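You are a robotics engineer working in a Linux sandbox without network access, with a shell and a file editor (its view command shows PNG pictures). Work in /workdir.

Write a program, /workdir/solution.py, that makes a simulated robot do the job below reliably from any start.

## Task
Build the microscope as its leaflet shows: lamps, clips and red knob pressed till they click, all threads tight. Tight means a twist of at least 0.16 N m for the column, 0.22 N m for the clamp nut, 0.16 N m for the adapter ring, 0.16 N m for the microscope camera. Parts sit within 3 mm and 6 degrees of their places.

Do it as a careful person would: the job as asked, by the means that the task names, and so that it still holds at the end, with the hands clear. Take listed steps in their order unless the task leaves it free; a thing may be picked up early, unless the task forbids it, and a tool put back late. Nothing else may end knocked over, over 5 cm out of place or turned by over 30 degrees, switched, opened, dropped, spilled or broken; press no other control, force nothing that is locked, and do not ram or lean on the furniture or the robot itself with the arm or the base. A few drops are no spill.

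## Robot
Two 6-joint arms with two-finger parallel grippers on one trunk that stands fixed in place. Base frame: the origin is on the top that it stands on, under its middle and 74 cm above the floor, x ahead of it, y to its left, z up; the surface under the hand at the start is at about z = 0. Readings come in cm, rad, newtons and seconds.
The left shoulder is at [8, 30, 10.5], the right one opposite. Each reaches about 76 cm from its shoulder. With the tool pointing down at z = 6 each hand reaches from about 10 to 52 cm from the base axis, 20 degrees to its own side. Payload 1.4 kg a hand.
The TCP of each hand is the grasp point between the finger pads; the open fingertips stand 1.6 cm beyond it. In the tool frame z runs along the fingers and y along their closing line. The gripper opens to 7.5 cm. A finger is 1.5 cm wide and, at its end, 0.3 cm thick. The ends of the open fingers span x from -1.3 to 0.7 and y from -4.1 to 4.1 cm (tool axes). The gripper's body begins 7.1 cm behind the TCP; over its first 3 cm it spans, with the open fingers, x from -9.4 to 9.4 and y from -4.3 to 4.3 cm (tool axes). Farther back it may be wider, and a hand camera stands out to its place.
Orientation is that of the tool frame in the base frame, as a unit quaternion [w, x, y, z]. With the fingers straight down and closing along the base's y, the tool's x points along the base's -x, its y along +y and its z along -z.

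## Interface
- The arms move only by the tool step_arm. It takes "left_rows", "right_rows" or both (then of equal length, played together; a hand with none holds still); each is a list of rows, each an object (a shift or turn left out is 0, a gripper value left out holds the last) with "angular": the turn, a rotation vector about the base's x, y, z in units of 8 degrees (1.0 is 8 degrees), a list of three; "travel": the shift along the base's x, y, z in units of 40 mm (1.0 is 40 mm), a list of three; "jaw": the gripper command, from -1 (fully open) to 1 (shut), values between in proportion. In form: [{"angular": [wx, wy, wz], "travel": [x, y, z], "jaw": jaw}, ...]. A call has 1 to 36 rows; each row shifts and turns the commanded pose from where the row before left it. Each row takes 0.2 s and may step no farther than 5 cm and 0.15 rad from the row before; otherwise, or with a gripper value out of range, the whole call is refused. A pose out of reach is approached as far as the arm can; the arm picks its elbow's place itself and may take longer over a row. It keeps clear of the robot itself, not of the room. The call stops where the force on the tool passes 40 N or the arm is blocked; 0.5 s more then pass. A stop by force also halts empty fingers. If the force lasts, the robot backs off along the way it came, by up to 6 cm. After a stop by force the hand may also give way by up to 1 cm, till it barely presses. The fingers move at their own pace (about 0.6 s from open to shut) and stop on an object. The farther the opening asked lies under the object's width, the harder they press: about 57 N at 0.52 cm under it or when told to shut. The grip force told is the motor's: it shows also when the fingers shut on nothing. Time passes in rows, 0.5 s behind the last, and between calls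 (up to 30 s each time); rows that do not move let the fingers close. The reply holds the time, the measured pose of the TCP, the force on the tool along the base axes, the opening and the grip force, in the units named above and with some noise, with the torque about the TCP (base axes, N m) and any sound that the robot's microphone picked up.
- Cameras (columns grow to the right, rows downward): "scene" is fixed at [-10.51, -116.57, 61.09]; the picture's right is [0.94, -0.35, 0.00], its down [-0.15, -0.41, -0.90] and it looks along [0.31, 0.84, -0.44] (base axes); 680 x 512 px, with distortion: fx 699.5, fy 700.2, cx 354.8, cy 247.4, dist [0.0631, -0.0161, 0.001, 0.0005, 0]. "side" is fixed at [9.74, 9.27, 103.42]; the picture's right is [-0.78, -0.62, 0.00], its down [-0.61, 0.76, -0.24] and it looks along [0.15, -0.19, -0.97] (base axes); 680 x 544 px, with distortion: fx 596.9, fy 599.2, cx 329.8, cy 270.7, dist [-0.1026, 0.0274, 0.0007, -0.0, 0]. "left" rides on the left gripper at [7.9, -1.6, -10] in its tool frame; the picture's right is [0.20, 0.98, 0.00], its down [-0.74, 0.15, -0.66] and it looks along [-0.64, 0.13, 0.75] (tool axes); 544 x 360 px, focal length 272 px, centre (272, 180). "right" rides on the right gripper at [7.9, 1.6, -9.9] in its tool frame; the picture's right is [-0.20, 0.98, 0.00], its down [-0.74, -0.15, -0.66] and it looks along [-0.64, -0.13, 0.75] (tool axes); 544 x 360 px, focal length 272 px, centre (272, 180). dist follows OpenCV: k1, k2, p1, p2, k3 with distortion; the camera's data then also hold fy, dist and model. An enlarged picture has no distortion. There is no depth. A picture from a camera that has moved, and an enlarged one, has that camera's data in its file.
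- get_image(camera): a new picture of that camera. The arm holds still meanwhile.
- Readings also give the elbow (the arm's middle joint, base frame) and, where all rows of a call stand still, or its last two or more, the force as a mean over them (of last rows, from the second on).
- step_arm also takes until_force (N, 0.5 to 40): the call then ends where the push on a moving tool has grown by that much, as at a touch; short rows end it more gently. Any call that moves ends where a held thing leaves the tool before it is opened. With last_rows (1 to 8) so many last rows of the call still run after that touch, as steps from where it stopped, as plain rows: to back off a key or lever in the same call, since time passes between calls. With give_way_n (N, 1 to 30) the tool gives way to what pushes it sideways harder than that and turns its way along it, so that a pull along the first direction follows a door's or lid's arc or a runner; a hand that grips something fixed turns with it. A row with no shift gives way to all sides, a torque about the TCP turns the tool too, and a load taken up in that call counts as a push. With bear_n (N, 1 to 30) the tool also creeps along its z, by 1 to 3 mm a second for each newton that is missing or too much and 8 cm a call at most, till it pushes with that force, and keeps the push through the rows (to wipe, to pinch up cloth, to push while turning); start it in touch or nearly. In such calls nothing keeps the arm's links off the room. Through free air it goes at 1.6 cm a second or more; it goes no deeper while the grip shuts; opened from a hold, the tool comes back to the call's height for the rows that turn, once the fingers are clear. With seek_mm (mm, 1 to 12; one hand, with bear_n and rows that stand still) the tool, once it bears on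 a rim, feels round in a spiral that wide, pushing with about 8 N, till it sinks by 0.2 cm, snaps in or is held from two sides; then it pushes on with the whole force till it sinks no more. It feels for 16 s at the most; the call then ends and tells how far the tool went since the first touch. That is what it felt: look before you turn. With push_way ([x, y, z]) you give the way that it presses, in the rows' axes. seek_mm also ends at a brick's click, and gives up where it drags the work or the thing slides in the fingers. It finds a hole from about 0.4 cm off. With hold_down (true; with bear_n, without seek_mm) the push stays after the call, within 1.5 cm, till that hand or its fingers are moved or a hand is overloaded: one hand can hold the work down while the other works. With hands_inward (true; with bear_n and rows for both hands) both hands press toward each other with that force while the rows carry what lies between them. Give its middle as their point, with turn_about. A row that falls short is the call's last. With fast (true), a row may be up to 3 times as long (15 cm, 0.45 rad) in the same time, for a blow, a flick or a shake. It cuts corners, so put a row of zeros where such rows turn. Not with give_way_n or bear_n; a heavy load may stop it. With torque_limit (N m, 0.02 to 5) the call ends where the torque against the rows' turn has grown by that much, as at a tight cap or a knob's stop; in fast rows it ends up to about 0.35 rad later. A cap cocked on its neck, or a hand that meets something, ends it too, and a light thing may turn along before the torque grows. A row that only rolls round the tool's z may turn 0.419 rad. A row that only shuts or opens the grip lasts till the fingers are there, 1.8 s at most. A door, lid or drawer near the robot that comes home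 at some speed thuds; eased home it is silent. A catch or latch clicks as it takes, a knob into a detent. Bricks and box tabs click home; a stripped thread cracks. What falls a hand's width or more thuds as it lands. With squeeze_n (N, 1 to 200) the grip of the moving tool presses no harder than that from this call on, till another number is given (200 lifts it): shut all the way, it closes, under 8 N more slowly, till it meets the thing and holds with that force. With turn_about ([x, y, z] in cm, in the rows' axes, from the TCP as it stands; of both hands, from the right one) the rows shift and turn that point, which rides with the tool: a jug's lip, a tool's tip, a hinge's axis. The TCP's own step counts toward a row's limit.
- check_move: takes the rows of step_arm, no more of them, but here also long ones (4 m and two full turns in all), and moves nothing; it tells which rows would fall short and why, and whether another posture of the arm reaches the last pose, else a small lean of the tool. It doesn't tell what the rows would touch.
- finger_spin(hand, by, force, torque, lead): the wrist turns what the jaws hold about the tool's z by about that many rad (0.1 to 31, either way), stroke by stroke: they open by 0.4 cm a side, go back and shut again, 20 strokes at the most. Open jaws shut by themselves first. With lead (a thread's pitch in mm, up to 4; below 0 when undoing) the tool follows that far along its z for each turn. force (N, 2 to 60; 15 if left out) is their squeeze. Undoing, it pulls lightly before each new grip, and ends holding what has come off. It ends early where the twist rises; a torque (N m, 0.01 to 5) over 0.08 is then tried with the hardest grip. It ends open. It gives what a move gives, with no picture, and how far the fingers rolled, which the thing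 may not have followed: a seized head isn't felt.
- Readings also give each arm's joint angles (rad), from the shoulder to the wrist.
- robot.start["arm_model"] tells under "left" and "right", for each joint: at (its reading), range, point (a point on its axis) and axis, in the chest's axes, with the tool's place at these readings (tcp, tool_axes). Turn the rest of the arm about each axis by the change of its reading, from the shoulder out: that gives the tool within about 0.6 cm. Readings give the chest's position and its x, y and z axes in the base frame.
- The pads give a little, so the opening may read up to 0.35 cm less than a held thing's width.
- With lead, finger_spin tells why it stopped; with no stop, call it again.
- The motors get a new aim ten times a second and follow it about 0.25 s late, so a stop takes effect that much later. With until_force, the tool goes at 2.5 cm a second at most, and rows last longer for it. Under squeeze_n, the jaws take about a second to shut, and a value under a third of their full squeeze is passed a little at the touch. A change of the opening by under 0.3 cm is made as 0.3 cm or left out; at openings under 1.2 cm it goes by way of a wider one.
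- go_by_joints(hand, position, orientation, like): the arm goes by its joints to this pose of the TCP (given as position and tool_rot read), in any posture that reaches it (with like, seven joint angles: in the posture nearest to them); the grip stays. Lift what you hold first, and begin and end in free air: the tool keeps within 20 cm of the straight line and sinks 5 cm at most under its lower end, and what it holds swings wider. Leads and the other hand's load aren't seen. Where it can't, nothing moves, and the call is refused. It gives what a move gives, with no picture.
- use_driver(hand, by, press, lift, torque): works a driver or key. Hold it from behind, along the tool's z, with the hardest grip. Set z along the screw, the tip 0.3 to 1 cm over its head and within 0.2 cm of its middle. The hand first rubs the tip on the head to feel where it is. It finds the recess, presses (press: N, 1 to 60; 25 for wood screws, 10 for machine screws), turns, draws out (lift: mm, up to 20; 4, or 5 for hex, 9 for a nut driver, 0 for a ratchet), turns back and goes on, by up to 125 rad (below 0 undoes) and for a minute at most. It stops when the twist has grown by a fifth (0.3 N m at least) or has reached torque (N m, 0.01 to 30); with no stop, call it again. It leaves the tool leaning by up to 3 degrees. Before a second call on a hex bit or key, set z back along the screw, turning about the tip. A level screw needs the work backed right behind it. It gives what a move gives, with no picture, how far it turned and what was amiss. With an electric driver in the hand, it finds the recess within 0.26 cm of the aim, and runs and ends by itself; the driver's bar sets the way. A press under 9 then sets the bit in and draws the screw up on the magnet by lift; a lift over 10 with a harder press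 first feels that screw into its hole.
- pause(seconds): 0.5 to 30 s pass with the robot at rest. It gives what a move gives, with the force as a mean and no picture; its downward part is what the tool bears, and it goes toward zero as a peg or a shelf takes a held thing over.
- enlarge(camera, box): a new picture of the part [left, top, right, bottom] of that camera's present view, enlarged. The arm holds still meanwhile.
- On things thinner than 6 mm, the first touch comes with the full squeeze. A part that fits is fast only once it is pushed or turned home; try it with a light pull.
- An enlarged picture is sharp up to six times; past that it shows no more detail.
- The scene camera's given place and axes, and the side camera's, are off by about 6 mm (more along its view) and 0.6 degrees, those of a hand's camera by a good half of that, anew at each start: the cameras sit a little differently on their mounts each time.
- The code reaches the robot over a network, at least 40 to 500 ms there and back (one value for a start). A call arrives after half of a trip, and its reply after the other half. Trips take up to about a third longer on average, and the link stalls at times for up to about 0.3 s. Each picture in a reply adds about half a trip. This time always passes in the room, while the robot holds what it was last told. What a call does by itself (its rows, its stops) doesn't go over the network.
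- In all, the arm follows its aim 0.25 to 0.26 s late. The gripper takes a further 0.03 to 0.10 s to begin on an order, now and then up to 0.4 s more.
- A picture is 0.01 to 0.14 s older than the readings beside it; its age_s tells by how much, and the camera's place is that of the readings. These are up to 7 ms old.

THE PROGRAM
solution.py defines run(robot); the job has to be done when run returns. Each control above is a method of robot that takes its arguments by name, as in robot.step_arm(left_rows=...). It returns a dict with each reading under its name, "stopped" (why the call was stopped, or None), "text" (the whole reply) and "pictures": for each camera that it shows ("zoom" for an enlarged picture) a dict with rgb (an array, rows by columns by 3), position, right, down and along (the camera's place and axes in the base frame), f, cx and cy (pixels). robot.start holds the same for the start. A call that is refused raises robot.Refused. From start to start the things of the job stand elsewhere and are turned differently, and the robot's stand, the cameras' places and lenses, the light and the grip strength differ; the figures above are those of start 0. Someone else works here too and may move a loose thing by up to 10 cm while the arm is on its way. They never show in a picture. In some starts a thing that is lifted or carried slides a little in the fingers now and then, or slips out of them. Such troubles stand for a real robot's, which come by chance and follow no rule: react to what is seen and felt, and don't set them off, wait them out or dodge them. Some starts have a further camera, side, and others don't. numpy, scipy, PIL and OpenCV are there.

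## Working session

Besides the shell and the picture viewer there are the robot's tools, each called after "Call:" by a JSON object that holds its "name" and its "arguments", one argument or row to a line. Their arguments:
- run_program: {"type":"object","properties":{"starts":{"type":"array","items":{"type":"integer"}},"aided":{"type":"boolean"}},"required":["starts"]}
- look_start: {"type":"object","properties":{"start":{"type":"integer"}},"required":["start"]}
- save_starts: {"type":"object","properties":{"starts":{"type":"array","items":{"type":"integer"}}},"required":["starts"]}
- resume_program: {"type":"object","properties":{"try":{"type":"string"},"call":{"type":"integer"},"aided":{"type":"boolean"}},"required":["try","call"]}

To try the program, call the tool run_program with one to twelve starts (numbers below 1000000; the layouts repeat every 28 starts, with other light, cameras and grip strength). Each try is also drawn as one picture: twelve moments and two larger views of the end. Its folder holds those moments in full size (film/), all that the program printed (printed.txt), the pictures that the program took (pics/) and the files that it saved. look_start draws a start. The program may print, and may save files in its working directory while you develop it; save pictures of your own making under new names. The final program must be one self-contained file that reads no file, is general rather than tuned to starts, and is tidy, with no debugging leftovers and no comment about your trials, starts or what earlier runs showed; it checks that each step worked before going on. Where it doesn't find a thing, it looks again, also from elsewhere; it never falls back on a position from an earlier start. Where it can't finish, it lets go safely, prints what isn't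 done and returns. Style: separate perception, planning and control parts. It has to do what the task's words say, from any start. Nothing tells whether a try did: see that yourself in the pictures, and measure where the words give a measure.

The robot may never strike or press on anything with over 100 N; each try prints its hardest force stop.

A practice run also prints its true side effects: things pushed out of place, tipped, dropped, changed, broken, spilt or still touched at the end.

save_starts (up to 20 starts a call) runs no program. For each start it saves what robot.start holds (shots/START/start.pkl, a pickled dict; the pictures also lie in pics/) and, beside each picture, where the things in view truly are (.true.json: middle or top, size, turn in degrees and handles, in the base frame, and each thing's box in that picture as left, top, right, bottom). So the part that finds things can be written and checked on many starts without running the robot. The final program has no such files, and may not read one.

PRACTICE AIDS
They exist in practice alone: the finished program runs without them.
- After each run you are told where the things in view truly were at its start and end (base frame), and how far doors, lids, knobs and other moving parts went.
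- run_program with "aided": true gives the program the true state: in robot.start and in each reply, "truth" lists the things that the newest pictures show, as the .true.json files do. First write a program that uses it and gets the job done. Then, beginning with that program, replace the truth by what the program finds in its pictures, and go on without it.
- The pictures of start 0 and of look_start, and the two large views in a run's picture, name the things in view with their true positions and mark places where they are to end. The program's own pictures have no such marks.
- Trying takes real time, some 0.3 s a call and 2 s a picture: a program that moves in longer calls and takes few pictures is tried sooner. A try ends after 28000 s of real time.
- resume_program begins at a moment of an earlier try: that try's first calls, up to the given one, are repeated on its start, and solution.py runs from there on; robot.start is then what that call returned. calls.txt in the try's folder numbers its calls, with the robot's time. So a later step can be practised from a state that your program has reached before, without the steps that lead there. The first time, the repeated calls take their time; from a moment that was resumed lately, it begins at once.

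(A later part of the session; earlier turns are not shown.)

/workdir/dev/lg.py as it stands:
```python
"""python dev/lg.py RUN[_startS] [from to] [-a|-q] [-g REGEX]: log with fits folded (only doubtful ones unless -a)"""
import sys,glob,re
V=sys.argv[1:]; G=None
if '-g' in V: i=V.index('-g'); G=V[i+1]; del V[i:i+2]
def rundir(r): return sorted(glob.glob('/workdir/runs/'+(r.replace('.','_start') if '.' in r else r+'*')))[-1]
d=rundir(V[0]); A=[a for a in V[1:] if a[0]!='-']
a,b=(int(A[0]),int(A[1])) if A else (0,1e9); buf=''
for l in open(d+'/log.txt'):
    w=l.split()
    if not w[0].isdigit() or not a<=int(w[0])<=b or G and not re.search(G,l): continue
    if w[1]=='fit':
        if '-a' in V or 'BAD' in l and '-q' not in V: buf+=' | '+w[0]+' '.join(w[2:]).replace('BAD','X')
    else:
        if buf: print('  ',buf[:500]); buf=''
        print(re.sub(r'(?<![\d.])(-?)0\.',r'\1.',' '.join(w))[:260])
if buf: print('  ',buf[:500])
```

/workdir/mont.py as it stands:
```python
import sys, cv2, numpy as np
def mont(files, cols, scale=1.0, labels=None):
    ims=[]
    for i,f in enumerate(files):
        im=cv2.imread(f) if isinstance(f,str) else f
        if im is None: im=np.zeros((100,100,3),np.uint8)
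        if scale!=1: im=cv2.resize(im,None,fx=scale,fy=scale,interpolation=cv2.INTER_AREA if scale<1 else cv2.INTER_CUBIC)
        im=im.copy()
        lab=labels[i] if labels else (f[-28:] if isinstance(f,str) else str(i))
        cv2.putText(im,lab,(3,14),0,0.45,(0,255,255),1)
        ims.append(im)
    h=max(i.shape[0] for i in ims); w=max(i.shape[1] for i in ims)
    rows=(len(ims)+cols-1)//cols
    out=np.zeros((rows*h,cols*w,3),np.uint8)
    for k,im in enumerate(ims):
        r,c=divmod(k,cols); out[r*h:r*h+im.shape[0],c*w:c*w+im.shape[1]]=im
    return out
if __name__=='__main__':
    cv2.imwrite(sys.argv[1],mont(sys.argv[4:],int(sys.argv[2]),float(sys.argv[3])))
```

```bash
cd /workdir && python dev/lg.py 056.62 40 170 | cut -c1-200 | head -120
```

```text
40 TAKE knob left 14.00 336.00 .40 (0, 0)
    | 41l ring light 13 0.85/0.6 X
45 at grasp [ .01 -.03 -.02 . -.2 -.04]
46 width 2.07 2.22
48 in hand True [ .1 -.03 .02 .03 .14 -.01] force [-.4 -.7 -1.1]
50 DROPPED knob [33.83 3.15 5.01]
50 TROUBLE practice drop
50 SAVED trouble50 wall 210 cpu 32
57 sighting knob 57 .85 .87 .98 [30.52 4.58] -.00 [ . . -1.]
57 found knob [30.52 4.58 -. -. .01 -. ]
59 TAKE knob left 11.93 280.58 .40 (0, 0)
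65 at grasp [-.01 .07 .02 -.1 -.11 .1 ]
66 width 2.10 2.22
    | 68l base 120 0.57/1.6 X
68 in hand True [ .02 -.03 .09 .22 .34 .2 ] force [-.7 1.3 -1.9]
    | 70l lamp 2 17 0.88/1.1 X | 70l washer 35 0.69/1.3 X
71 remeasured left 1 [ .05 .12 2.04 2.06 1.65 -.38]
    | 73r screen bracket 23 1.00/0.3 X | 73r camera 18 0.78/0.7 X | 73r ring light 142 0.58/1.9 X | 73r knob 19 0.63/1.0 X
74 remeasured right [ .04 .2 2.07 1.74 1.06 -.45]
78 aligned [ .01 -.05 1.34 -.14 -.26 .36]
79 lowered .14 [-.06 -.05 1.15 -.8 .4 .29] [ 1.6 -5.6 4.7]
80 nudged [-.05 -.04 1.08 -.92 .52 .29] [ 1.69 -2.77 7.16]
81 wiggled [-.01 -.01 1.02 -.55 .09 .05] [-.4 1.4 2. ]
    | 83l lamp 2 12 0.92/0.4 X | 83l washer 25 0.56/0.3 X
84 remeasured left 1 [-.03 -.03 1.58 .9 -.21 .19]
    | 85r base 182 0.68/1.2 X | 85r screen bracket 22 0.95/0.1 X | 85r camera 18 0.94/0.7 X | 85r ring light 142 0.62/1.3 X | 85r knob 23 0.74/0.4 X
86 remeasured right [-.06 .05 1.64 1.16 -.09 .16]
89 aligned [ .07 -.02 1.37 -.18 .17 .13]
90 lowered .14 [-.16 .1 1.08 -.55 .62 .13] [ 2.1 -2.7 3.9]
91 nudged [-.09 .07 .99 -.68 .59 .19] [-.76 1.61 7.23]
92 wiggled [-.1 .06 1.01 -.69 .46 .27] [-.1 1.7 4.2]
    | 94l lamp 2 13 1.00/0.3 X | 94l washer 28 0.57/0.3 X | 94l knob 62 0.69/0.7 X
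95 remeasured left 1 [-.01 .04 1.75 .19 -.4 .3 ]
    | 97r tray 279 0.68/2.1 X | 97r lens 21 0.76/0.0 X | 97r plate 113 0.61/0.9 X | 97r clip 1 22 0.61/0.7 X | 97r knob 19 0.53/0.5 X
98 remeasured right [-.06 .11 1.9 -.29 -.89 .29]
    | 101r knob 152 0.50/1.1 X | 101r knob 160 0.68/0.6 X
104 aligned [ .05 -.08 1.79 -.15 .05 -.08]
105 lowered .14 [ .06 -.07 1.14 -.12 .02 -.08] [ 1. -5.1 4.7]
106 nudged [ .05 -.04 1.03 -.63 .67 -.09] [-.16 -.25 12.18]
108 wiggled [ .02 .02 1.04 .23 .89 -.14] [ 1.2 -1.1 6.4]
    | 110l lamp 2 12 1.00/0.2 X | 110l washer 27 0.52/0.5 X
111 remeasured left 1 [ .21 -.14 1.82 .88 1.54 .2 ]
    | 113r monitor 119 0.70/1.4 X | 113r clip 1 20 1.00/0.1 X | 113r washer 54 0.00/0.1 X
114 remeasured right [ .25 -.01 1.78 .89 1.36 .16]
114 TROUBLE the knob doesn't go in
114 SAVED trouble114 wall 355 cpu 50
    | 118l knob 62 0.65/1.0 X
119 remeasured left 1 [ .02 -.09 2.31 -2.4 1.4 -.39]
    | 121r lamp bracket 23 0.99/0.1 X | 121r camera 17 1.00/0.5 X | 121r ring light 143 0.66/1.4 X | 121r knob 17 0.59/0.7 X
122 remeasured right [ .06 -.06 2.23 -2.42 .5 -.51]
128 aligned [-.02 .06 1.21 .29 -.07 -.04]
129 lowered .14 [ . .1 .97 -.22 .55 -.1 ] [.1 .5 3.3]
130 nudged [ . .06 .97 -.16 .63 -.15] [-.5 .97 5.24]
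131 wiggled [ .03 .08 1.04 -.07 .46 -.26] [-.8 1.3 3.3]
134 remeasured left 1 [ .07 .06 1.82 2.41 .04 -.06]
    | 135r base 183 0.67/0.7 X | 135r lamp bracket 24 0.87/0.2 X | 135r camera 17 1.00/0.4 X | 135r ring light 145 0.61/0.8 X | 135r knob 19 0.84/0.8 X
136 remeasured right [ .06 .12 1.84 2.31 -.39 -.08]
    | 138l base 300 0.58/3.7 X
142 aligned [ .04 .05 1.42 .1 -.2 .04]
143 lowered .14 [ .07 .06 1.12 -.25 .35 -.08] [ .8 -4. 4.5]
144 nudged [ .06 .08 1.04 -.45 .5 .1 ] [-.6 .34 7.27]
145 wiggled [ .13 .06 1.07 -.27 .68 .01] [-1.5 2.3 2. ]
    | 147l knob 56 0.68/0.4 X
148 remeasured left 1 [ .22 -. 1.91 -1.96 -.58 .08]
    | 149r screen bracket 24 0.92/0.3 X | 149r lamp bracket 24 0.78/0.2 X | 149r camera 17 0.94/0.4 X | 149r ring light 146 0.65/0.8 X | 149r knob 19 0.63/0.3 X
150 remeasured right [ .21 .06 1.92 -1.97 -1.12 .08]
    | 152l base 300 0.47/1.6 X
156 aligned [.07 .05 1.5 .13 .11 .14]
157 lowered .14 [-.04 .03 .98 -.06 .4 .09] [ 1.1 -1.6 4.6]
158 nudged [-.04 -.02 .95 -.29 .57 -.02] [-.45 .14 12.52]
160 wiggled [-.11 .01 1.06 -.12 .88 -.39] [-.7 .2 6.2]
163 remeasured left 1 [-.08 -.09 1.79 2.79 .25 -. ]
    | 165r clip 1 19 1.00/0.1 X | 165r washer 55 0.00/0.0 X | 166r knob 15 0.93/2.1 X
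166 remeasured right [-.07 -.06 1.71 2.9 .15 -.04]
166 TROUBLE the knob doesn't go in
166 SAVED trouble166 wall 467 cpu 59
    | 170l washer 39 0.69/0.3 X | 170l knob 62 0.66/0.7 X
```

```bash
cd /workdir && cat src/k_job.py
```

```text
from j_crew import *

# =====================================================================================
# The job, part 1: taking a part and bringing it home.
# =====================================================================================


class HemmedIn(NoWay):
    """A part that no hand gets at."""

    def __init__(self, name):
        super().__init__(f"no way to take the {name}")
        self.name = name


class Load:
    """A part in a hand.  yaw is how it is to stand on its seat, and slide the height at which it is let go."""

    def __init__(self, belief, name, taking):
        self.belief, self.name, self.part = belief, name, PARTS[name]
        self.planned, self.hand, self.grip = taking, taking.hand, taking.grip
        self.yaw = self.slide = 0.0
        self.clicks_before = np.inf

    @property
    def hold(self):
        return inv(self.belief.place(self.name)) @ self.belief.place(self.hand)

    def taking(self):
        """The hold as it has turned out."""
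        taking = copy(self.planned)
        taking.hold = self.hold
        return taking

    def seat(self, z=0.0):
        return seat_of(self.belief, self.name, z, self.yaw)

    def tool(self, z=0.0):
        return self.seat(z) @ self.hold

    def miss(self):
        return untwist(inv(self.seat()) @ self.belief.place(self.name))

    def pin(self):
        """An arm that is held by its far end may turn in the fingers, but its sleeve stays on the column."""
        self.belief.loosen(self.name, spread(0.02, 0.5, self.grip.middle))
        self.belief.fuse(self.name, self.part.host, self.part.seat @ upright(0, 0, 0, self.yaw + self.miss()[5]),
                         np.diag([400.0, 400, 100, 0, 0, 0]))

    def swung(self, z):
        """The tool pose that gives the part a height and its yaw, and leaves the rest to what guides it."""
        miss, tool = self.miss(), self.belief.place(self.hand)
        return shifted(turned(tool, -EZ * miss[5], self.belief.place(self.name)[:3, 3]), EZ * (z - miss[2]))


class Handler(Crew):
    def __init__(self, robot, belief=None):
        super().__init__(robot, belief)
        self.load, self.steadied, self.clicked, self.homed, self.clamped = None, None, set(), set(), False
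        self.holds_used, self.attempt = {name: [] for name in PARTS}, 0

    def planner(self, name):
        return Planner(self.belief, name, self.holds_used[name], self.attempt)

    # ---------------------------------------------------------------- taking

    def hover(self, name, choices):
        """Bring an open hand near a part for the best hold that can be come at; tells the hold and the way back."""
        for _, taking in choices:
            hand, tool = taking.hand, self.belief.place(name) @ taking.hold
            above = way_out(self.room(hand, other_arm=not self.may_move(OTHER[hand])), tool, taking.body)
            if above is not None:
                self.holds_used[name].append((hand, tool))
                self.arms[hand].open(taking.grip.opening)
                self.go(hand, self.arms[hand].posture(above), [tool])
                log("TAKE", name, hand, taking.lean / DEG, taking.heading / DEG, taking.grip.tip, taking.grip.at)
                return taking, above[:3, 3] - tool[:3, 3]
        raise HemmedIn(name)

    def close_on(self, name, choices, squeeze=200):
        """Shut a hand on a part where it is."""
        belief = self.belief
        taking, back = self.hover(name, choices)
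        arm, root = self.arms[taking.hand], belief.root(name)
        if root not in SIDE:
            belief.loosen(root, in_plane(belief.place(root), 0.2, 1.0))
        if belief.parent[name] in (None, "tray"):
            belief.loosen(name, in_plane(belief.place(name), 0.15, 4 * shows_yaw(name)))
        self.eyes.measure_all(self.eyes.picture(arm.hand))
        seen = self.inspect(arm.hand, name, points_of(name, belief.place(name)))
        self.heed()
        if not seen and not self.confirm(name, OTHER[arm.hand]):
            raise Missing(name)
        arm.line(shifted(belief.place(name) @ taking.hold, 0.5 * back))
        self.inspect(arm.hand, name, points_of(name, belief.place(name)))
        arm.approach(belief.place(name) @ taking.hold)
        log("at grasp", untwist(inv(belief.place(name) @ taking.hold) @ arm.tool) * SHOW)
        self.shut_on(name, taking, squeeze)
        return taking

    def shut_on(self, name, taking, squeeze):
        arm = self.arms[taking.hand]
        width = arm.shut(squeeze)
        log("width", width, taking.grip.width)
        if abs(width + 0.1 - taking.grip.width) > 0.37:
            arm.open(taking.grip.opening)
            raise Trouble(f"the {name} is not between the fingers as it should be")

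    def grasp(self, name, choices):
        belief, taking = self.belief, self.close_on(name, choices)
        fingers, grip = taking.hand + " fingers", taking.grip
        local = inv(belief.place(fingers)) @ belief.place(name)
        middle = apply(local, grip.middle)
        doubt = spread(0.12, (2.5, 2.5, 5 * shows_yaw(name)), grip.middle)
        belief.put(name, shifted(local, -EY * middle[1]), doubt, fingers)
        self.load = Load(belief, name, taking)
        return self.load

    def pick_up(self, name, choices):
        load = self.grasp(name, choices)
        arm = self.arms[load.hand]
        arm.weight = load.part.weight
        arm.line(shifted(arm.tool, EZ * (load.part.lift + 2.0)), step=0.6)
        seen = self.inspect(arm.hand, name, points_of(name, self.belief.place(name)))
        log("in hand", seen, untwist(load.planned.hold @ self.belief.local[name]) * SHOW, "force", arm.force)

    def open_up(self, load, local, doubt, parent):
        """Let go of a part, which then is expected at some place on a parent, and draw the hand away."""
        arm, was = self.arms[load.hand], (shape_of(load.name), self.belief.place(load.name))
        arm.relax()
        arm.open(load.grip.ajar)
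        self.belief.put(load.name, local, doubt, parent)
        self.load, self.swept = None, []
        self.withdraw(load.hand, [was])

    # ---------------------------------------------------------------- changing the hold

    def put_aside(self, load, place):
        arm, name = self.arms[load.hand], load.name
        self.go(load.hand, arm.posture(shifted(place @ load.hold, 3 * EZ)), [place @ load.hold])
        self.glance(load, points_of(name, place))
        arm.settle(shifted(place @ load.hold, 0.6 * EZ), 0.2)
        arm.line(shifted(place @ load.hold, -0.3 * EZ), step=0.3, rest=1)
        there = self.belief.place(name)
        log("aside", untwist(inv(place) @ there) * SHOW)
        there = resting(place, there)
        self.open_up(load, there, in_plane(there, 0.4, 4, *(() if is_standing(there) else (0.1, 5))), None)
        if not self.confirm(name, load.hand):
            raise Missing(name)

    def hand_over(self, load, place, taker):
        giver = self.arms[load.hand]
        self.go(load.hand, giver.posture(place @ load.hold))
        self.glance(load, points_of(load.name, place))
        self.grasp(load.name, [(0, taker)])
        self.arms[taker.hand].weight, giver.weight = load.part.weight, 0.0
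        giver.open(load.grip.opening)
        self.withdraw(load.hand)
        self.park(load.hand)

    def fetch(self, name):
        """Get a part into a hold in which it can be put home; tells how to put it."""
        for _ in range(5):
            planner, load = self.planner(name), self.load
            if load is None:
                self.pick_up(name, planner.first_holds(self.free_spots(name)))
                continue
            ways = puttings(planner.without[load.hand], name, load.grip, load.hold)
            if ways:
                return ways[0]
            spots = self.free_spots(name)
            for _, way in (planner.detours([(0.0, load.taking())], spots) or planner.detours([(0.0, load.planned)], spots)
                           or planner.resting_places([(0.0, load.planned)], spots))[:1]:
                log("DETOUR", way.place[:3, 3], yaw_of(way.place) / DEG, way.taker and way.taker.lean / DEG)
                if way.taker:
                    self.hand_over(load, way.place, way.taker)
                else:
                    self.put_aside(load, way.place)
        raise NoWay(f"no hold in which the {name} can be put home")

    # ---------------------------------------------------------------- bringing home

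    def glance(self, load, points):
        """Measure afresh how a part sits in the hand after it was carried; tells whether it was made out."""
        belief = self.belief
        belief.loosen(load.name, spread(0.1, 2.0, load.grip.middle))
        belief.loosen("base", in_plane(belief.place("base"), 0.1, 0.4))
        self.eyes.measure_all(self.eyes.picture(load.hand))
        return self.inspect(load.hand, load.name, points)

    def remeasure(self, load, points, tried=None):
        """Measure a held part and some points of the work with both cameras."""
        name, other = load.name, OTHER[load.hand]
        points = np.vstack([points, points_of(name, self.belief.place(name))])
        self.eyes.seen, self.eyes.missed = set(), set()
        seen = self.glance(load, points)
        log("remeasured", load.hand, int(seen), load.miss() * SHOW)
        self.watch(other, name, points, tried)
        if not self.inspect(other, name, points) and not seen:
            raise Missing(name)
        log("remeasured", other, load.miss() * SHOW)
        if "base" in self.eyes.missed - self.eyes.seen and not self.confirm("base", other):
            raise Missing("base")

    def check(self, load):
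        """Measure a held part against what it goes onto."""
        points = np.vstack([points_of(load.name, self.belief.place(load.name)), load.seat(load.miss()[2] - 1.5)[:3, 3]])
        if not any([self.inspect(hand, load.name, points) for hand in SIDE]):
            self.remeasure(load, points)

    def bring(self, load, putting):
        arm, part = self.arms[load.hand], load.part
        load.yaw, load.slide = putting.yaw, putting.slide
        stops = [load.tool(z) for z in np.linspace(part.depth + 1.2, load.slide, 4)]
        self.go(load.hand, arm.posture(stops[0]), stops[1:])
        self.keep_free(load.hand, stops + [shifted(stops[-1], -5 * EZ)] * (part.joint == "click"))
        self.remeasure(load, points_of(load.name, load.seat(part.depth - part.lead)))

    def align(self, load, height):
        arm = self.arms[load.hand]
        arm.line(load.tool(height), step=0.7)
        for _ in range(3):
            self.check(load)
            for _ in range(3):
                if np.hypot(*load.miss()[:2]) > 0.08 or np.linalg.norm(load.miss()[3:]) > 0.8 * DEG:
                    arm.correct(load.tool(height))
            log("aligned", load.miss() * SHOW)
            if np.hypot(*load.miss()[:2]) < 0.12:
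                break

    def sink(self, load, height, enough, step, shake=0.4):
        """Lower a held part to a height; if it stops short of enough, on a rim or by the joints' friction, nudge and shake it."""
        arm = self.arms[load.hand]
        arm.line(load.tool(height), step=step)
        log("lowered", height, load.miss() * SHOW, arm.force)
        if load.miss()[2] > enough:
            arm.line(load.tool(height), push=7.5 * shake, rest=2)
            log("nudged", load.miss() * SHOW, arm.force)
        if load.miss()[2] > enough:
            arm.wiggle(load.tool(load.miss()[2] - 0.75 * shake), shake, 3)
            log("wiggled", load.miss() * SHOW, arm.force)
        return load.miss()[2] <= enough

    def enter(self, load, end):
        """Start a held part into its fit, which it is to follow down to some height."""
        arm, part = self.arms[load.hand], load.part
        gate = part.depth - part.lead
        if part.lead:
            arm.settle(load.tool(part.depth + 0.45), 0.2)
        tried = []
        for shake in (0.4, 0.75, 1.1):
            self.align(load, gate + 0.45)
            if self.sink(load, max(end, gate - 0.9), max(end + 0.2, gate - 0.5, 0.3), 0.25, shake):
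                return
            arm.line(load.tool(gate + 0.8), step=0.5)
            self.remeasure(load, points_of(load.name, load.seat(gate)), tried)
        raise Trouble(f"the {load.name} doesn't go in")

    def poise(self, load):
        """Hold a part that is let go above its fit true, with the fingertips just clear of the rim."""
        tips = apply(load.hold, hand_body(load.hand, round(load.grip.width, 1)).points)[:, 2].min()
        self.align(load, load.part.depth - min(tips, 0) + 0.2)

    def slide_down(self, load, end):
        start = load.miss()[2]
        for height in np.linspace(start, end, 2 + int(abs(start - end) / 2))[1:]:
            if not self.sink(load, height, height + 0.35, 0.5):
                break

    def square_up(self, load):
        """Turn a part that is guided by its fit to its yaw."""
        arm, height = self.arms[load.hand], min(load.miss()[2], load.slide)
        for _ in range(4):
            if self.clamped and load.name in ARMS:
                load.pin()
            self.check(load)
            askew = abs(load.miss()[5])
            log("squaring", load.miss() * SHOW)
            if askew < 0.5 * load.part.play:
                break
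            arm.relax()
            arm.settle(load.swung(height), 0.15, 4, 0.3 * load.part.play)
            self.allow_creep(askew / DEG * (load.name in ARMS))

    def has_clicked(self, load):
        if self.arms[load.hand].clicks > load.clicks_before:
            self.clicked.add(load.name)
        return load.name in self.clicked

    def press(self, load):
        """Push harder and harder until the part clicks.  One that is a little askew jams, so the firmest pushes rock it."""
        arm, tool = self.arms[load.hand], load.swung(load.miss()[2])
        q, start, last = arm.posture(tool), load.miss(), 0
        for push in (10, 15, 20, 24, 28, 31, 34, 37):
            stopped, last = arm.bear(q, last, push), push
            if push >= load.part.snap and not stopped and not self.has_clicked(load):
                stopped = arm.rock(tool, load.seat()[:3, 3], 3.5 * DEG, push)
            log("push", push, arm.force, load.miss() * SHOW, self.has_clicked(load), stopped)
            if stopped or self.has_clicked(load) or np.hypot(*(load.miss() - start)[:2]) > 1.0:
                break
        arm.send([arm.aim_for(q)], step=1.0, rest=2)
        self.has_clicked(load)

    def set_home(self, load):
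        """Take a part that is in its fit the rest of the way, and let it go."""
        part = load.part
        if part.is_poised:
            self.poise(load)
        elif part.joint == "loose" and load.miss()[2] > load.slide + 0.15:
            self.slide_down(load, load.slide)
        if not part.any_yaw:
            self.square_up(load)
        if part.joint == "click" and not self.has_clicked(load) and not is_makeshift(part, load.grip):
            self.press(load)
        miss = load.miss()
        self.open_up(load, *self.landing(load))
        log("let go", miss * SHOW)
        self.examine(load.name, miss[2])

    def landing(self, load):
        """Where a part in its fit comes to rest once it is free, with what doubt, and on what."""
        part = load.part
        rest = self.rest_of(load.name) @ upright(0, 0, part.rest * (part.joint == "thread"), load.yaw + load.miss()[5])
        return rest, spread((0.1, 0.1, 0.25), (1.5, 1.5, 3 * shows_yaw(load.name))), part.host

    def deliver(self, load, putting):
        self.bring(load, putting)
        load.clicks_before = self.arms[load.hand].clicks
        if not load.part.is_poised:
            self.enter(load, load.slide if load.part.joint == "loose" else load.part.rest - 0.1)
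        self.set_home(load)

    # ---------------------------------------------------------------- holding the work

    def holds_in_place(self, name):
        """Holds on a seated part by a free hand, well away from the other one if that can't make room."""
        place = self.belief.place(name)
        for cost, taking in self.planner(name).in_place()[:80]:
            hand, other = taking.hand, OTHER[taking.hand]
            if self.may_move(hand) and (self.may_move(other) or arms_apart(
                    self.belief, {hand: joints_for(hand, place @ taking.hold), other: None}) > 3):
                yield cost, taking

    def take_in_place(self, name, choices, yaw=0.0):
        """Take hold of a part on its host, on which it is to have some yaw."""
        load = self.grasp(name, choices)
        load.yaw = load.miss()[5] if load.part.any_yaw else yaw
        load.clicks_before = self.arms[load.hand].clicks
        self.keep_free(load.hand, [self.arms[load.hand].tool, load.tool()])
        self.remeasure(load, points_of(name, load.seat()))
        return load

    def steady(self, choices):
        """Take hold of the screen bracket, and keep it level and true."""
        load = self.take_in_place("screen bracket", choices)
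        self.load, self.steadied, self.swept = None, load, []
        if not self.clamped:
            self.arms[load.hand].settle(load.tool(), 0.1)
        self.square_up(load)
        self.belief.put("washer", PARTS["washer"].seat, spread(0.06, 1), "base")

    def let_be(self):
        load, self.steadied = self.steadied, None
        if load is not None:
            self.set_down_in_place(load)

    def set_down_in_place(self, load):
        local = load.part.seat @ upright(0, 0, 0, load.yaw + load.miss()[5])
        self.open_up(load, local, spread((0.1, 0.1, 0.15), (2, 2.5, 1.5 * shows_yaw(load.name))), load.part.host)

    # ---------------------------------------------------------------- looking at the work

    def rest_of(self, name):
        return PARTS[name].seat if self.clamped else PARTS[name].seat @ PARTS[name].sag

    def miss_of(self, name):
        """How far a part on its host is from its seat."""
        local = inv(self.rest_of(name)) @ self.belief.local[name]
        return untwist(local @ upright(0, 0, 0, -yaw_of(local) * PARTS[name].any_yaw))

    def allow_creep(self, degrees):
        for name in ARMS:
            if self.belief.parent[name] == "base":
                self.belief.loosen(name, spread(0, np.array([0.25, 0.25, 1]) * degrees))

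    def yaw_on_base(self, name):
        """The yaw of a part that looks the same after half a turn."""
        return wrap(yaw_of(inv(self.belief.place("base")) @ self.belief.place(name)), np.pi)

    def examine(self, name, let_go_at=0.0):
        """Measure a part on its host; it may have stuck anywhere up to the height at which it was let go."""
        belief, tried = self.belief, []
        local, doubt, host = belief.local[name], belief.doubt(name, belief.parent[name]), belief.parent[name]
        guesses = [local @ upright(0, 0, z) for z in (0, *np.arange(let_go_at, 0.9, -1.2))]
        points = np.vstack([points_of(name, belief.place(host) @ guess) for guess in guesses[:2]])
        for attempt in range(4):
            hands = [hand for hand in SIDE if self.sees(hand, name, points) > 0.3]
            if attempt or not hands:
                hands = sorted(SIDE, key=lambda hand: -SIDE[hand] * points[0, 1])[attempt % 2:][:1]
                self.watch(hands[0], name, points, tried, 0.55)
            views = [self.survey_site(hand, name, points) for hand in hands]
            for guess in guesses:
                belief.put(name, guess, doubt, host)
                if any([self.eyes.measure(view, name, 0.62).sound for view in views]) and self.miss_of(name)[2] > -0.35:
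                    log("END", name, self.miss_of(name) * SHOW)
                    return
        raise Missing(name)
```

```bash
cd /workdir && cat dev/ov.py | head -40; python dev/ov.py 056.62 44 57 63 70 -p; ls runs/056_start62/pics | head -80 | tr '\n' ' '
```

```text
"""python dev/ov.py RUN n n n : pictures with fit overlays -> v/a.png"""
import sys,glob; sys.path[:0]=['/workdir/dev','/workdir']
from rec import *
from mont import mont
d=sorted(glob.glob('/workdir/runs/'+(sys.argv[1].replace('.','_start') if '.' in sys.argv[1] else sys.argv[1]+'*')))[-1]; L=load(d); n0=int(open(d+'/log.txt').readline().split()[0]) if 0 else 0
import os
if os.path.exists(d+'/n0'): n0=int(open(d+'/n0').read())
if os.path.exists('/workdir/v/a.png'): os.remove('/workdir/v/a.png')
P=sorted(e[0] for e in L if e[1] in('get_image','enlarge')); used=[]
ims=[]; labs=[]; plain='-p' in sys.argv
for n in [int(a)-n0 for a in sys.argv[2:] if a[0]!='-']:
    n=min([k for k in P if k not in used],key=lambda k:abs(k-n-.1)); used.append(n)
    im=cv2.imread(glob.glob(f'{d}/im/{n:04d}_*')[0]); im=(255*(im/255.)**.85).astype(np.uint8)
    for e in L:
        if e[1]=='note' and e[2].get('n')==n and not plain:
            for p,ok in zip(e[2]['px'],e[2]['ok']): cv2.circle(im,tuple((p*16).round().astype(int).tolist()),10,(0,255,0) if ok else (255,0,255),-1,cv2.LINE_AA,4)
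    ims.append(im); labs.append(str(n+n0))
cv2.imwrite('/workdir/v/a.png',mont(ims,min(3,len(ims)) if len(ims)!=4 else 2,1 if len(ims)<3 else .8,labs))
000_left.json 000_left.png 000_right.json 000_right.png 000_scene.json 000_scene.png 000_side.json 000_side.png 006_left.json 006_left.png 007_zoom.json 007_zoom.png 009_zoom.json 009_zoom.png 012_left.json 012_left.png 013_zoom.json 013_zoom.png 015_zoom.json 015_zoom.png 016_zoom.json 016_zoom.png 017_zoom.json 017_zoom.png 018_zoom.json 018_zoom.png 019_zoom.json 019_zoom.png 020_zoom.json 020_zoom.png 023_left.json 023_left.png 024_zoom.json 024_zoom.png 025_zoom.json 025_zoom.png 026_zoom.json 026_zoom.png 029_left.json 029_left.png 030_zoom.json 030_zoom.png 033_left.json 033_left.png 034_zoom.json 034_zoom.png 035_zoom.json 035_zoom.png 036_zoom.json 036_zoom.png 039_right.json 039_right.png 040_zoom.json 040_zoom.png 042_right.json 042_right.png 046_right.json 046_right.png 047_zoom.json 047_zoom.png 052_left.json 052_left.png 053_zoom.json 053_zoom.png 055_zoom.json 055_zoom.png 060_zoom.json 060_zoom.png 070_left.json 070_left.png 071_zoom.json 071_zoom.png 075_left.json 075_left.png 076_zoom.json 076_zoom.png 078_zoom.json 078_zoom.png 084_zoom.json 084_zoom.png 
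```

```bash
cd /workdir && cat src/c_kit.py
```

```text
from b_solids import *

# =====================================================================================
# The kit.  Each part's origin is where its main axis meets its seat; z is up, and
# seen from the front of the microscope x points right and y away.
# =====================================================================================

COLUMN_AT, STAGE_AT, KNOB_AT = (0.0, 7.5), (0.0, -2.5), (5.8, -8.5)
CLIPS_AT, LAMPS_AT = ((-2.2, 1.8), (2.2, 1.8)), ((-5.8, 4.2), (5.8, 4.2))
TRAY_LAMPS, TRAY_CLIPS = ((-7.25, 2.25), (-2.5, 2.25)), ((2.5, 3.25), (7.0, 3.25))
TRAY_WASHER, TRAY_PLATE, TRAY_MONITOR, TRAY_COLUMN = (-6.2, -5.4), (2.0, -7.0), (3.0, 8.4), (-7.15, 8.1)
FLOORS = {"tray": (9.5, 10, 0.6), "base": (8, 11, 2.0)}
ARMS, ARM_LENGTH = ("lamp bracket", "focus arm", "screen bracket"), 10.0

SHAPES = {
    "base": Shape(
        slab((-8, 8), (-11, 11), (0.48, 2.0), 1.49, WHITE, 0.18),
        tube(3.05, 3.57, (2.0, 2.3), SLATE, STAGE_AT, 0.14),
        rod(1.7, (2.0, 2.58), STEEL, COLUMN_AT, 0.05), rod(0.48, (2.58, 4.05), STEEL, COLUMN_AT, 0.1),
        rod(0.8, (2.0, 2.28), STEEL, KNOB_AT), rod(0.3, (2.28, 3.32), STEEL, KNOB_AT, 0.12),
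        *[tube(0.32, 0.8, (2.0, 3.19), BLACK, at, 0.12) for at in LAMPS_AT],
        *[tube(0.22, 0.6, (2.0, 2.87), STEEL, at, 0.1) for at in CLIPS_AT]),
    "tray": Shape(
        slab((-9.5, 9.5), (-10, 10), (0, 0.6), 0.3, WOOD),
        *[tube(0.35, 0.8, (0.6, 1.9), WOOD, at) for at in TRAY_LAMPS],
        *[tube(0.25, 0.59, (0.6, 1.6), WOOD, at) for at in TRAY_CLIPS],
        rod(1.05, (0.6, 1.5), WOOD, TRAY_WASHER), rod(2.1, (0.6, 1.5), WOOD, TRAY_PLATE)),
    "knob": Shape(rod(1.11, (0, 1.67), RED, bevel=0.14)),
    "plate": Shape(rod(2.99, (0, 0.56), BLACK)),
    "clip": Shape(
        rod(0.58, (0, 1.24), STEEL, bevel=0.1), rod(0.2, (-0.7, 0), STEEL),
        Hull([(x, y, z + dz) for x in (-0.36, 0.36) for y, z in ((-0.4, 0.17), (-4.19, -0.12)) for dz in (-0.01, 0)],
             STEEL), vague=(0, 10, 0)),
    "lamp": Shape(
        rod(0.74, (0, 2.4), BLACK, bevel=0.14), rod(0.3, (-1.0, 0), BRASS), rod(0.26, (2.4, 4.61), BLACK),
        wire((0, 0, 4.61), (0, -0.3, 5.02), 0.26, BLACK), wire((0, -0.3, 5.02), (0, -1.0, 5.31), 0.26, BLACK),
        Lathe([(0, 0), (0.45, 0), (0.74, 0.29), (0.74, 1.98), (0.6, 1.98), (0, 1.98)], BLACK, (0, -1.0, 5.31),
              rot(EX * 120 * DEG), paint={4: WHITE})),
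    "column": Shape(Lathe([(0, 0), (1.41, 0), (1.41, 4.97), (1.0, 4.97), (1.0, 17.98), (0.7, 18.28), (0.38, 18.28),
                           (0.38, 19.86), (0.3, 19.98), (0, 19.98)], STEEL)),
    "collar": Shape(tube(1.05, 1.78, (0, 1.18), BLUE)),
    "lamp bracket": Shape(
        tube(1.04, 1.7, (0, 1.96), SLATE), box((-1.0, 1.0), (-6.8, -1.4), (0, 1.12), SLATE),
        Lathe([(2.28, 0), (3.3, 0), (3.3, 0.95), (3.0, 0.95), (2.86, 0.78), (2.86, 0.28), (2.28, 0.28), (2.28, 0)],
              SLATE, (0, -ARM_LENGTH, 0))),
    "spacer": Shape(tube(1.04, 1.5, (0, 4.47), BLACK)),
    "ring light": Shape(Lathe([(1.5, 0), (2.8, 0), (2.8, 2.19), (2.5, 2.19), (2.1, 2.19), (1.8, 2.19), (1.5, 1.88),
                               (1.5, 0)], WHITE, paint={3: BLACK})),
    "focus arm": Shape(
        tube(1.04, 1.8, (0, 3.96), WHITE), box((-1.48, 1.48), (-7.75, -1.55), (0, 2.93), WHITE),
        tube(1.94, 2.6, (0, 2.96), WHITE, (0, -ARM_LENGTH), 0.17),
        *[Lathe([(0, 1.48), (1.31, 1.48), (1.31, 2.65), (1.16, 2.8), (0, 2.8)], BLACK, (0, -4.5, 1.48),
                rot(EY * s * np.pi / 2)) for s in (-1, 1)]),
    "screen bracket": Shape(
        tube(1.04, 1.7, (0, 1.56), BLACK), box((1.3, 15.43), (-1.15, 1.15), (0, 0.66), BLACK),
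        *[box((3.5, 15.43), y, (0.66, 1.76), BLACK) for y in ((-1.15, -0.74), (0.74, 1.15))],
        *[box(x, (-1.15, 1.15), (0.66, 1.76), BLACK) for x in ((3.5, 3.92), (15.02, 15.43))]),
    "washer": Shape(tube(0.45, 1.5, (0, 0.28), BRASS)),
    "nut": Shape(Lathe([(0, 0), (1.19, 0), (1.19, 0.8), (1.8, 0.8), (1.8, 2.08), (1.6, 2.28), (0, 2.28)], BLACK)),
    "lens": Shape(Lathe([(0, 0), (1.5, 0), (1.5, 1.0), (1.9, 1.42), (1.9, 1.86), (1.9, 2.08), (1.9, 5.97), (2.2, 5.97),
                         (2.2, 6.48), (1.71, 6.48), (1.71, 8.89), (1.21, 8.89), (1.21, 9.34), (1.09, 9.46),
                         (0.9, 9.46), (0, 9.46)], BLACK,
                        paint={4: BRASS, 6: STEEL, 7: STEEL, 8: STEEL, 11: STEEL, 12: STEEL, 13: STEEL})),
    "adapter": Shape(Lathe([(0, 0), (1.78, 0), (1.78, 1.78), (1.2, 1.78), (1.2, 2.23), (1.09, 2.35), (0.88, 2.35),
                            (0, 2.35)], PEWTER, paint={6: SOOT})),
    "camera": Shape(
        rod(1.69, (0, 0.79), BLACK), pebble(2.39, (0.79, 4.19), 0.3, BLUE),
        *[box((-1.87, 1.87), (y - 0.1, y + 0.1), (4.15, 4.21), BLACK) for y in 0.6 * np.arange(-2.5, 3)]),
    "monitor": Shape(box((-5.45, 5.45), (-0.7, 0.7), (0, 7.15), STEEL),
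                     box((-4.98, 4.98), (-0.72, -0.7), (1.75, 6.75), BLACK)),
}


# How the parts on the tray stand on it, and how the others lie on the table: yaw and its range either way.
ON_TRAY = {
    "plate": upright(*TRAY_PLATE, 1.5), "washer": upright(*TRAY_WASHER, 1.5), "column": upright(*TRAY_COLUMN, 0.6),
    "monitor": upright(*TRAY_MONITOR, 0.8),
    **{f"lamp {i + 1}": upright(*at, 1.9) for i, at in enumerate(TRAY_LAMPS)},
    **{f"clip {i + 1}": upright(*at, 1.6) for i, at in enumerate(TRAY_CLIPS)}}
ON_TABLE = {"base": (-90, 24), "tray": (-90, 24), "focus arm": (-90, 30), "lamp bracket": (-90, 30),
            "screen bracket": (-90, 36), "ring light": (0, 0), "lens": (0, 0), "camera": (0, 87), "collar": (0, 0),
            "knob": (0, 0), "spacer": (0, 0), "nut": (0, 0), "adapter": (0, 0)}


def kind(name):
    return name.rstrip(" 12")


def shape_of(name):
    return SHAPES[kind(name)]


@lru_cache(32)
def is_round(name):
    return all(isinstance(s, Lathe) and np.allclose(s.frame, np.eye(4)) for s in shape_of(name).solids)


def height_of(name):
    return shape_of(name).skin(1.0)[:, 2].max()


@lru_cache(32)
def has_no_top(name):
    """Whether a part is the same upside down."""
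    skin = shape_of(name).skin(0.3) * (1, 1, -1) + EZ * height_of(name)
    return is_round(name) and np.abs(shape_of(name).solids[0].distance(skin)).max() < 0.01


def shows_yaw(name):
    return not is_round(name)


def laid_out(name):
    """The poses in which a thing may stand at the start."""
    middle, wide = ON_TABLE[name]
    return [[upright(0, 0, 0, yaw * DEG) for yaw in np.arange(middle - wide, middle + wide + 1, 6)]]


def stable_sides(name):
    """The directions in a part that may point down when it lies on the table."""
    skin = shape_of(name).skin(0.3)
    hull, sides = ConvexHull(skin), []
    corners = skin[hull.vertices] - skin.mean(0)
    for normal in sorted(hull.equations[:, :3], key=lambda normal: (corners @ normal).max()):
        down = unit((np.hypot(*normal[:2]), 0, normal[2])) if is_round(name) else normal
        rocked = [frame_along((0, 0, 0), down)[:3, :3] @ unit((np.cos(a), np.sin(a), 4)) for a in np.arange(12) * 30 * DEG]
        if all(down @ side < 0.9 for side in sides) and (corners @ np.transpose(rocked)).max(0).min() > 0.995 * (corners @ down).max():
            sides.append(down)
    return sorted([side for side in sides if side[2] < 0.99 or not has_no_top(name)], key=lambda side: side[2])


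@lru_cache(32)
def any_way(name):
    """The poses in which a thing may lie: for each side that it can rest on, its turns about the vertical."""
    skin = shape_of(name).skin(0.3)
    poses = []
    for down in [-EZ] if name in ("base", "tray") else stable_sides(name):
        turn = Rotation.align_vectors([-EZ], [down])[0].as_matrix()
        rest = pose(-EZ * (skin @ turn[2]).min() * (name != "base"), turn)
        yaws = [0] if is_round(name) and abs(down[2]) > 0.99 else np.arange(0, 360, 6) * DEG
        poses.append([upright(0, 0, 0, yaw) @ rest for yaw in yaws])
    return poses


# =====================================================================================
# The robot's own shape.  Hand parts are in the tool frame.
# =====================================================================================

OPEN = 7.5
FINGER_TIP = [(0.61, 0, 1.44), (0.61, 0.29, 1.44), (-0.57, 0, 1.44), (-0.57, 0.29, 1.44)]
FINGER_WAIST = [(0.5, 0.04, -0.84), (0.5, 0.73, -0.84), (-2.53, 0.04, -0.84), (-2.53, 0.45, -0.84)]
FINGER_ROOT = [(0.71, 0.38, -5.7), (0.71, 2.49, -5.7), (-7.17, 0.44, -5.7), (-7.17, 1.68, -5.7)]
CAMERA_MOUNT = {
    "left": pose((7.896, -1.64, -10.035), Rotation.from_matrix(np.transpose(
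        [(0.203, 0.9792, 0), (-0.7385, 0.1531, -0.6566), (-0.643, 0.1332, 0.7542)])).as_matrix()),
    "right": pose((7.901, 1.629, -9.914), Rotation.from_matrix(np.transpose(
        [(-0.2027, 0.9792, 0), (-0.7385, -0.1529, -0.6567), (-0.6431, -0.1331, 0.7542)])).as_matrix())}
LINK_RADIUS = 3.6
MAST = Shape(rod(5.0, (0, 8), BLACK), rod(2.8, (8, 60), BLACK))


def camera_stalk(hand):
    return np.array([(-1.6, -0.5 * SIDE[hand], -13.0), (8.9, -1.8 * SIDE[hand], -11.1)])


@lru_cache(64)
def fingers_shape(opening):
    return Shape(*[Hull((np.array(corners) + (0, opening / 2, 0)) * (1, side, 1), BLACK) for side in (-1, 1)
                   for corners in (FINGER_TIP + FINGER_WAIST, FINGER_WAIST + FINGER_ROOT)])


@lru_cache(64)
def palm_shape(opening):
    half = max(4.7, opening / 2 + 2.6)
    return Shape(box((-9.4, 0.9), (-half, half), (-8.5, -5.3), BLACK), rod(2.9, (-19.5, -8.5), BLACK, (-4.4, 0)),
                 box((-9.4, -7.3), (-2, 2), (-11.5, -8.5), BLACK))


@lru_cache(2)
def camera_shape(hand):
    root, end = camera_stalk(hand)
    return Shape(wire(root, end, 0.7, BLACK), wire(end - (1.5, 0, 0), end + (1.5, 0, 0), 1.8, BLACK))


@lru_cache(8)
def link_shape(length):
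    return Shape(rod(LINK_RADIUS, (-3, length + 3), BLACK))


def skeleton(hand, q):
    """The tool's pose, and points along the arm: foot, shoulder, elbow, wrist, knuckle and the end of its motor."""
    tool, points, axes = chain(hand, q)
    return tool, np.vstack([points[:5], points[4] + 6.2 * SIDE[hand] * axes[4]])


def link_things(hand, q):
    """The links of an arm as (shape, place) pairs."""
    points = skeleton(hand, q)[1]
    return [(link_shape(round(np.linalg.norm(b - a))), frame_along(a, b)) for a, b in zip(points, points[1:])]
```

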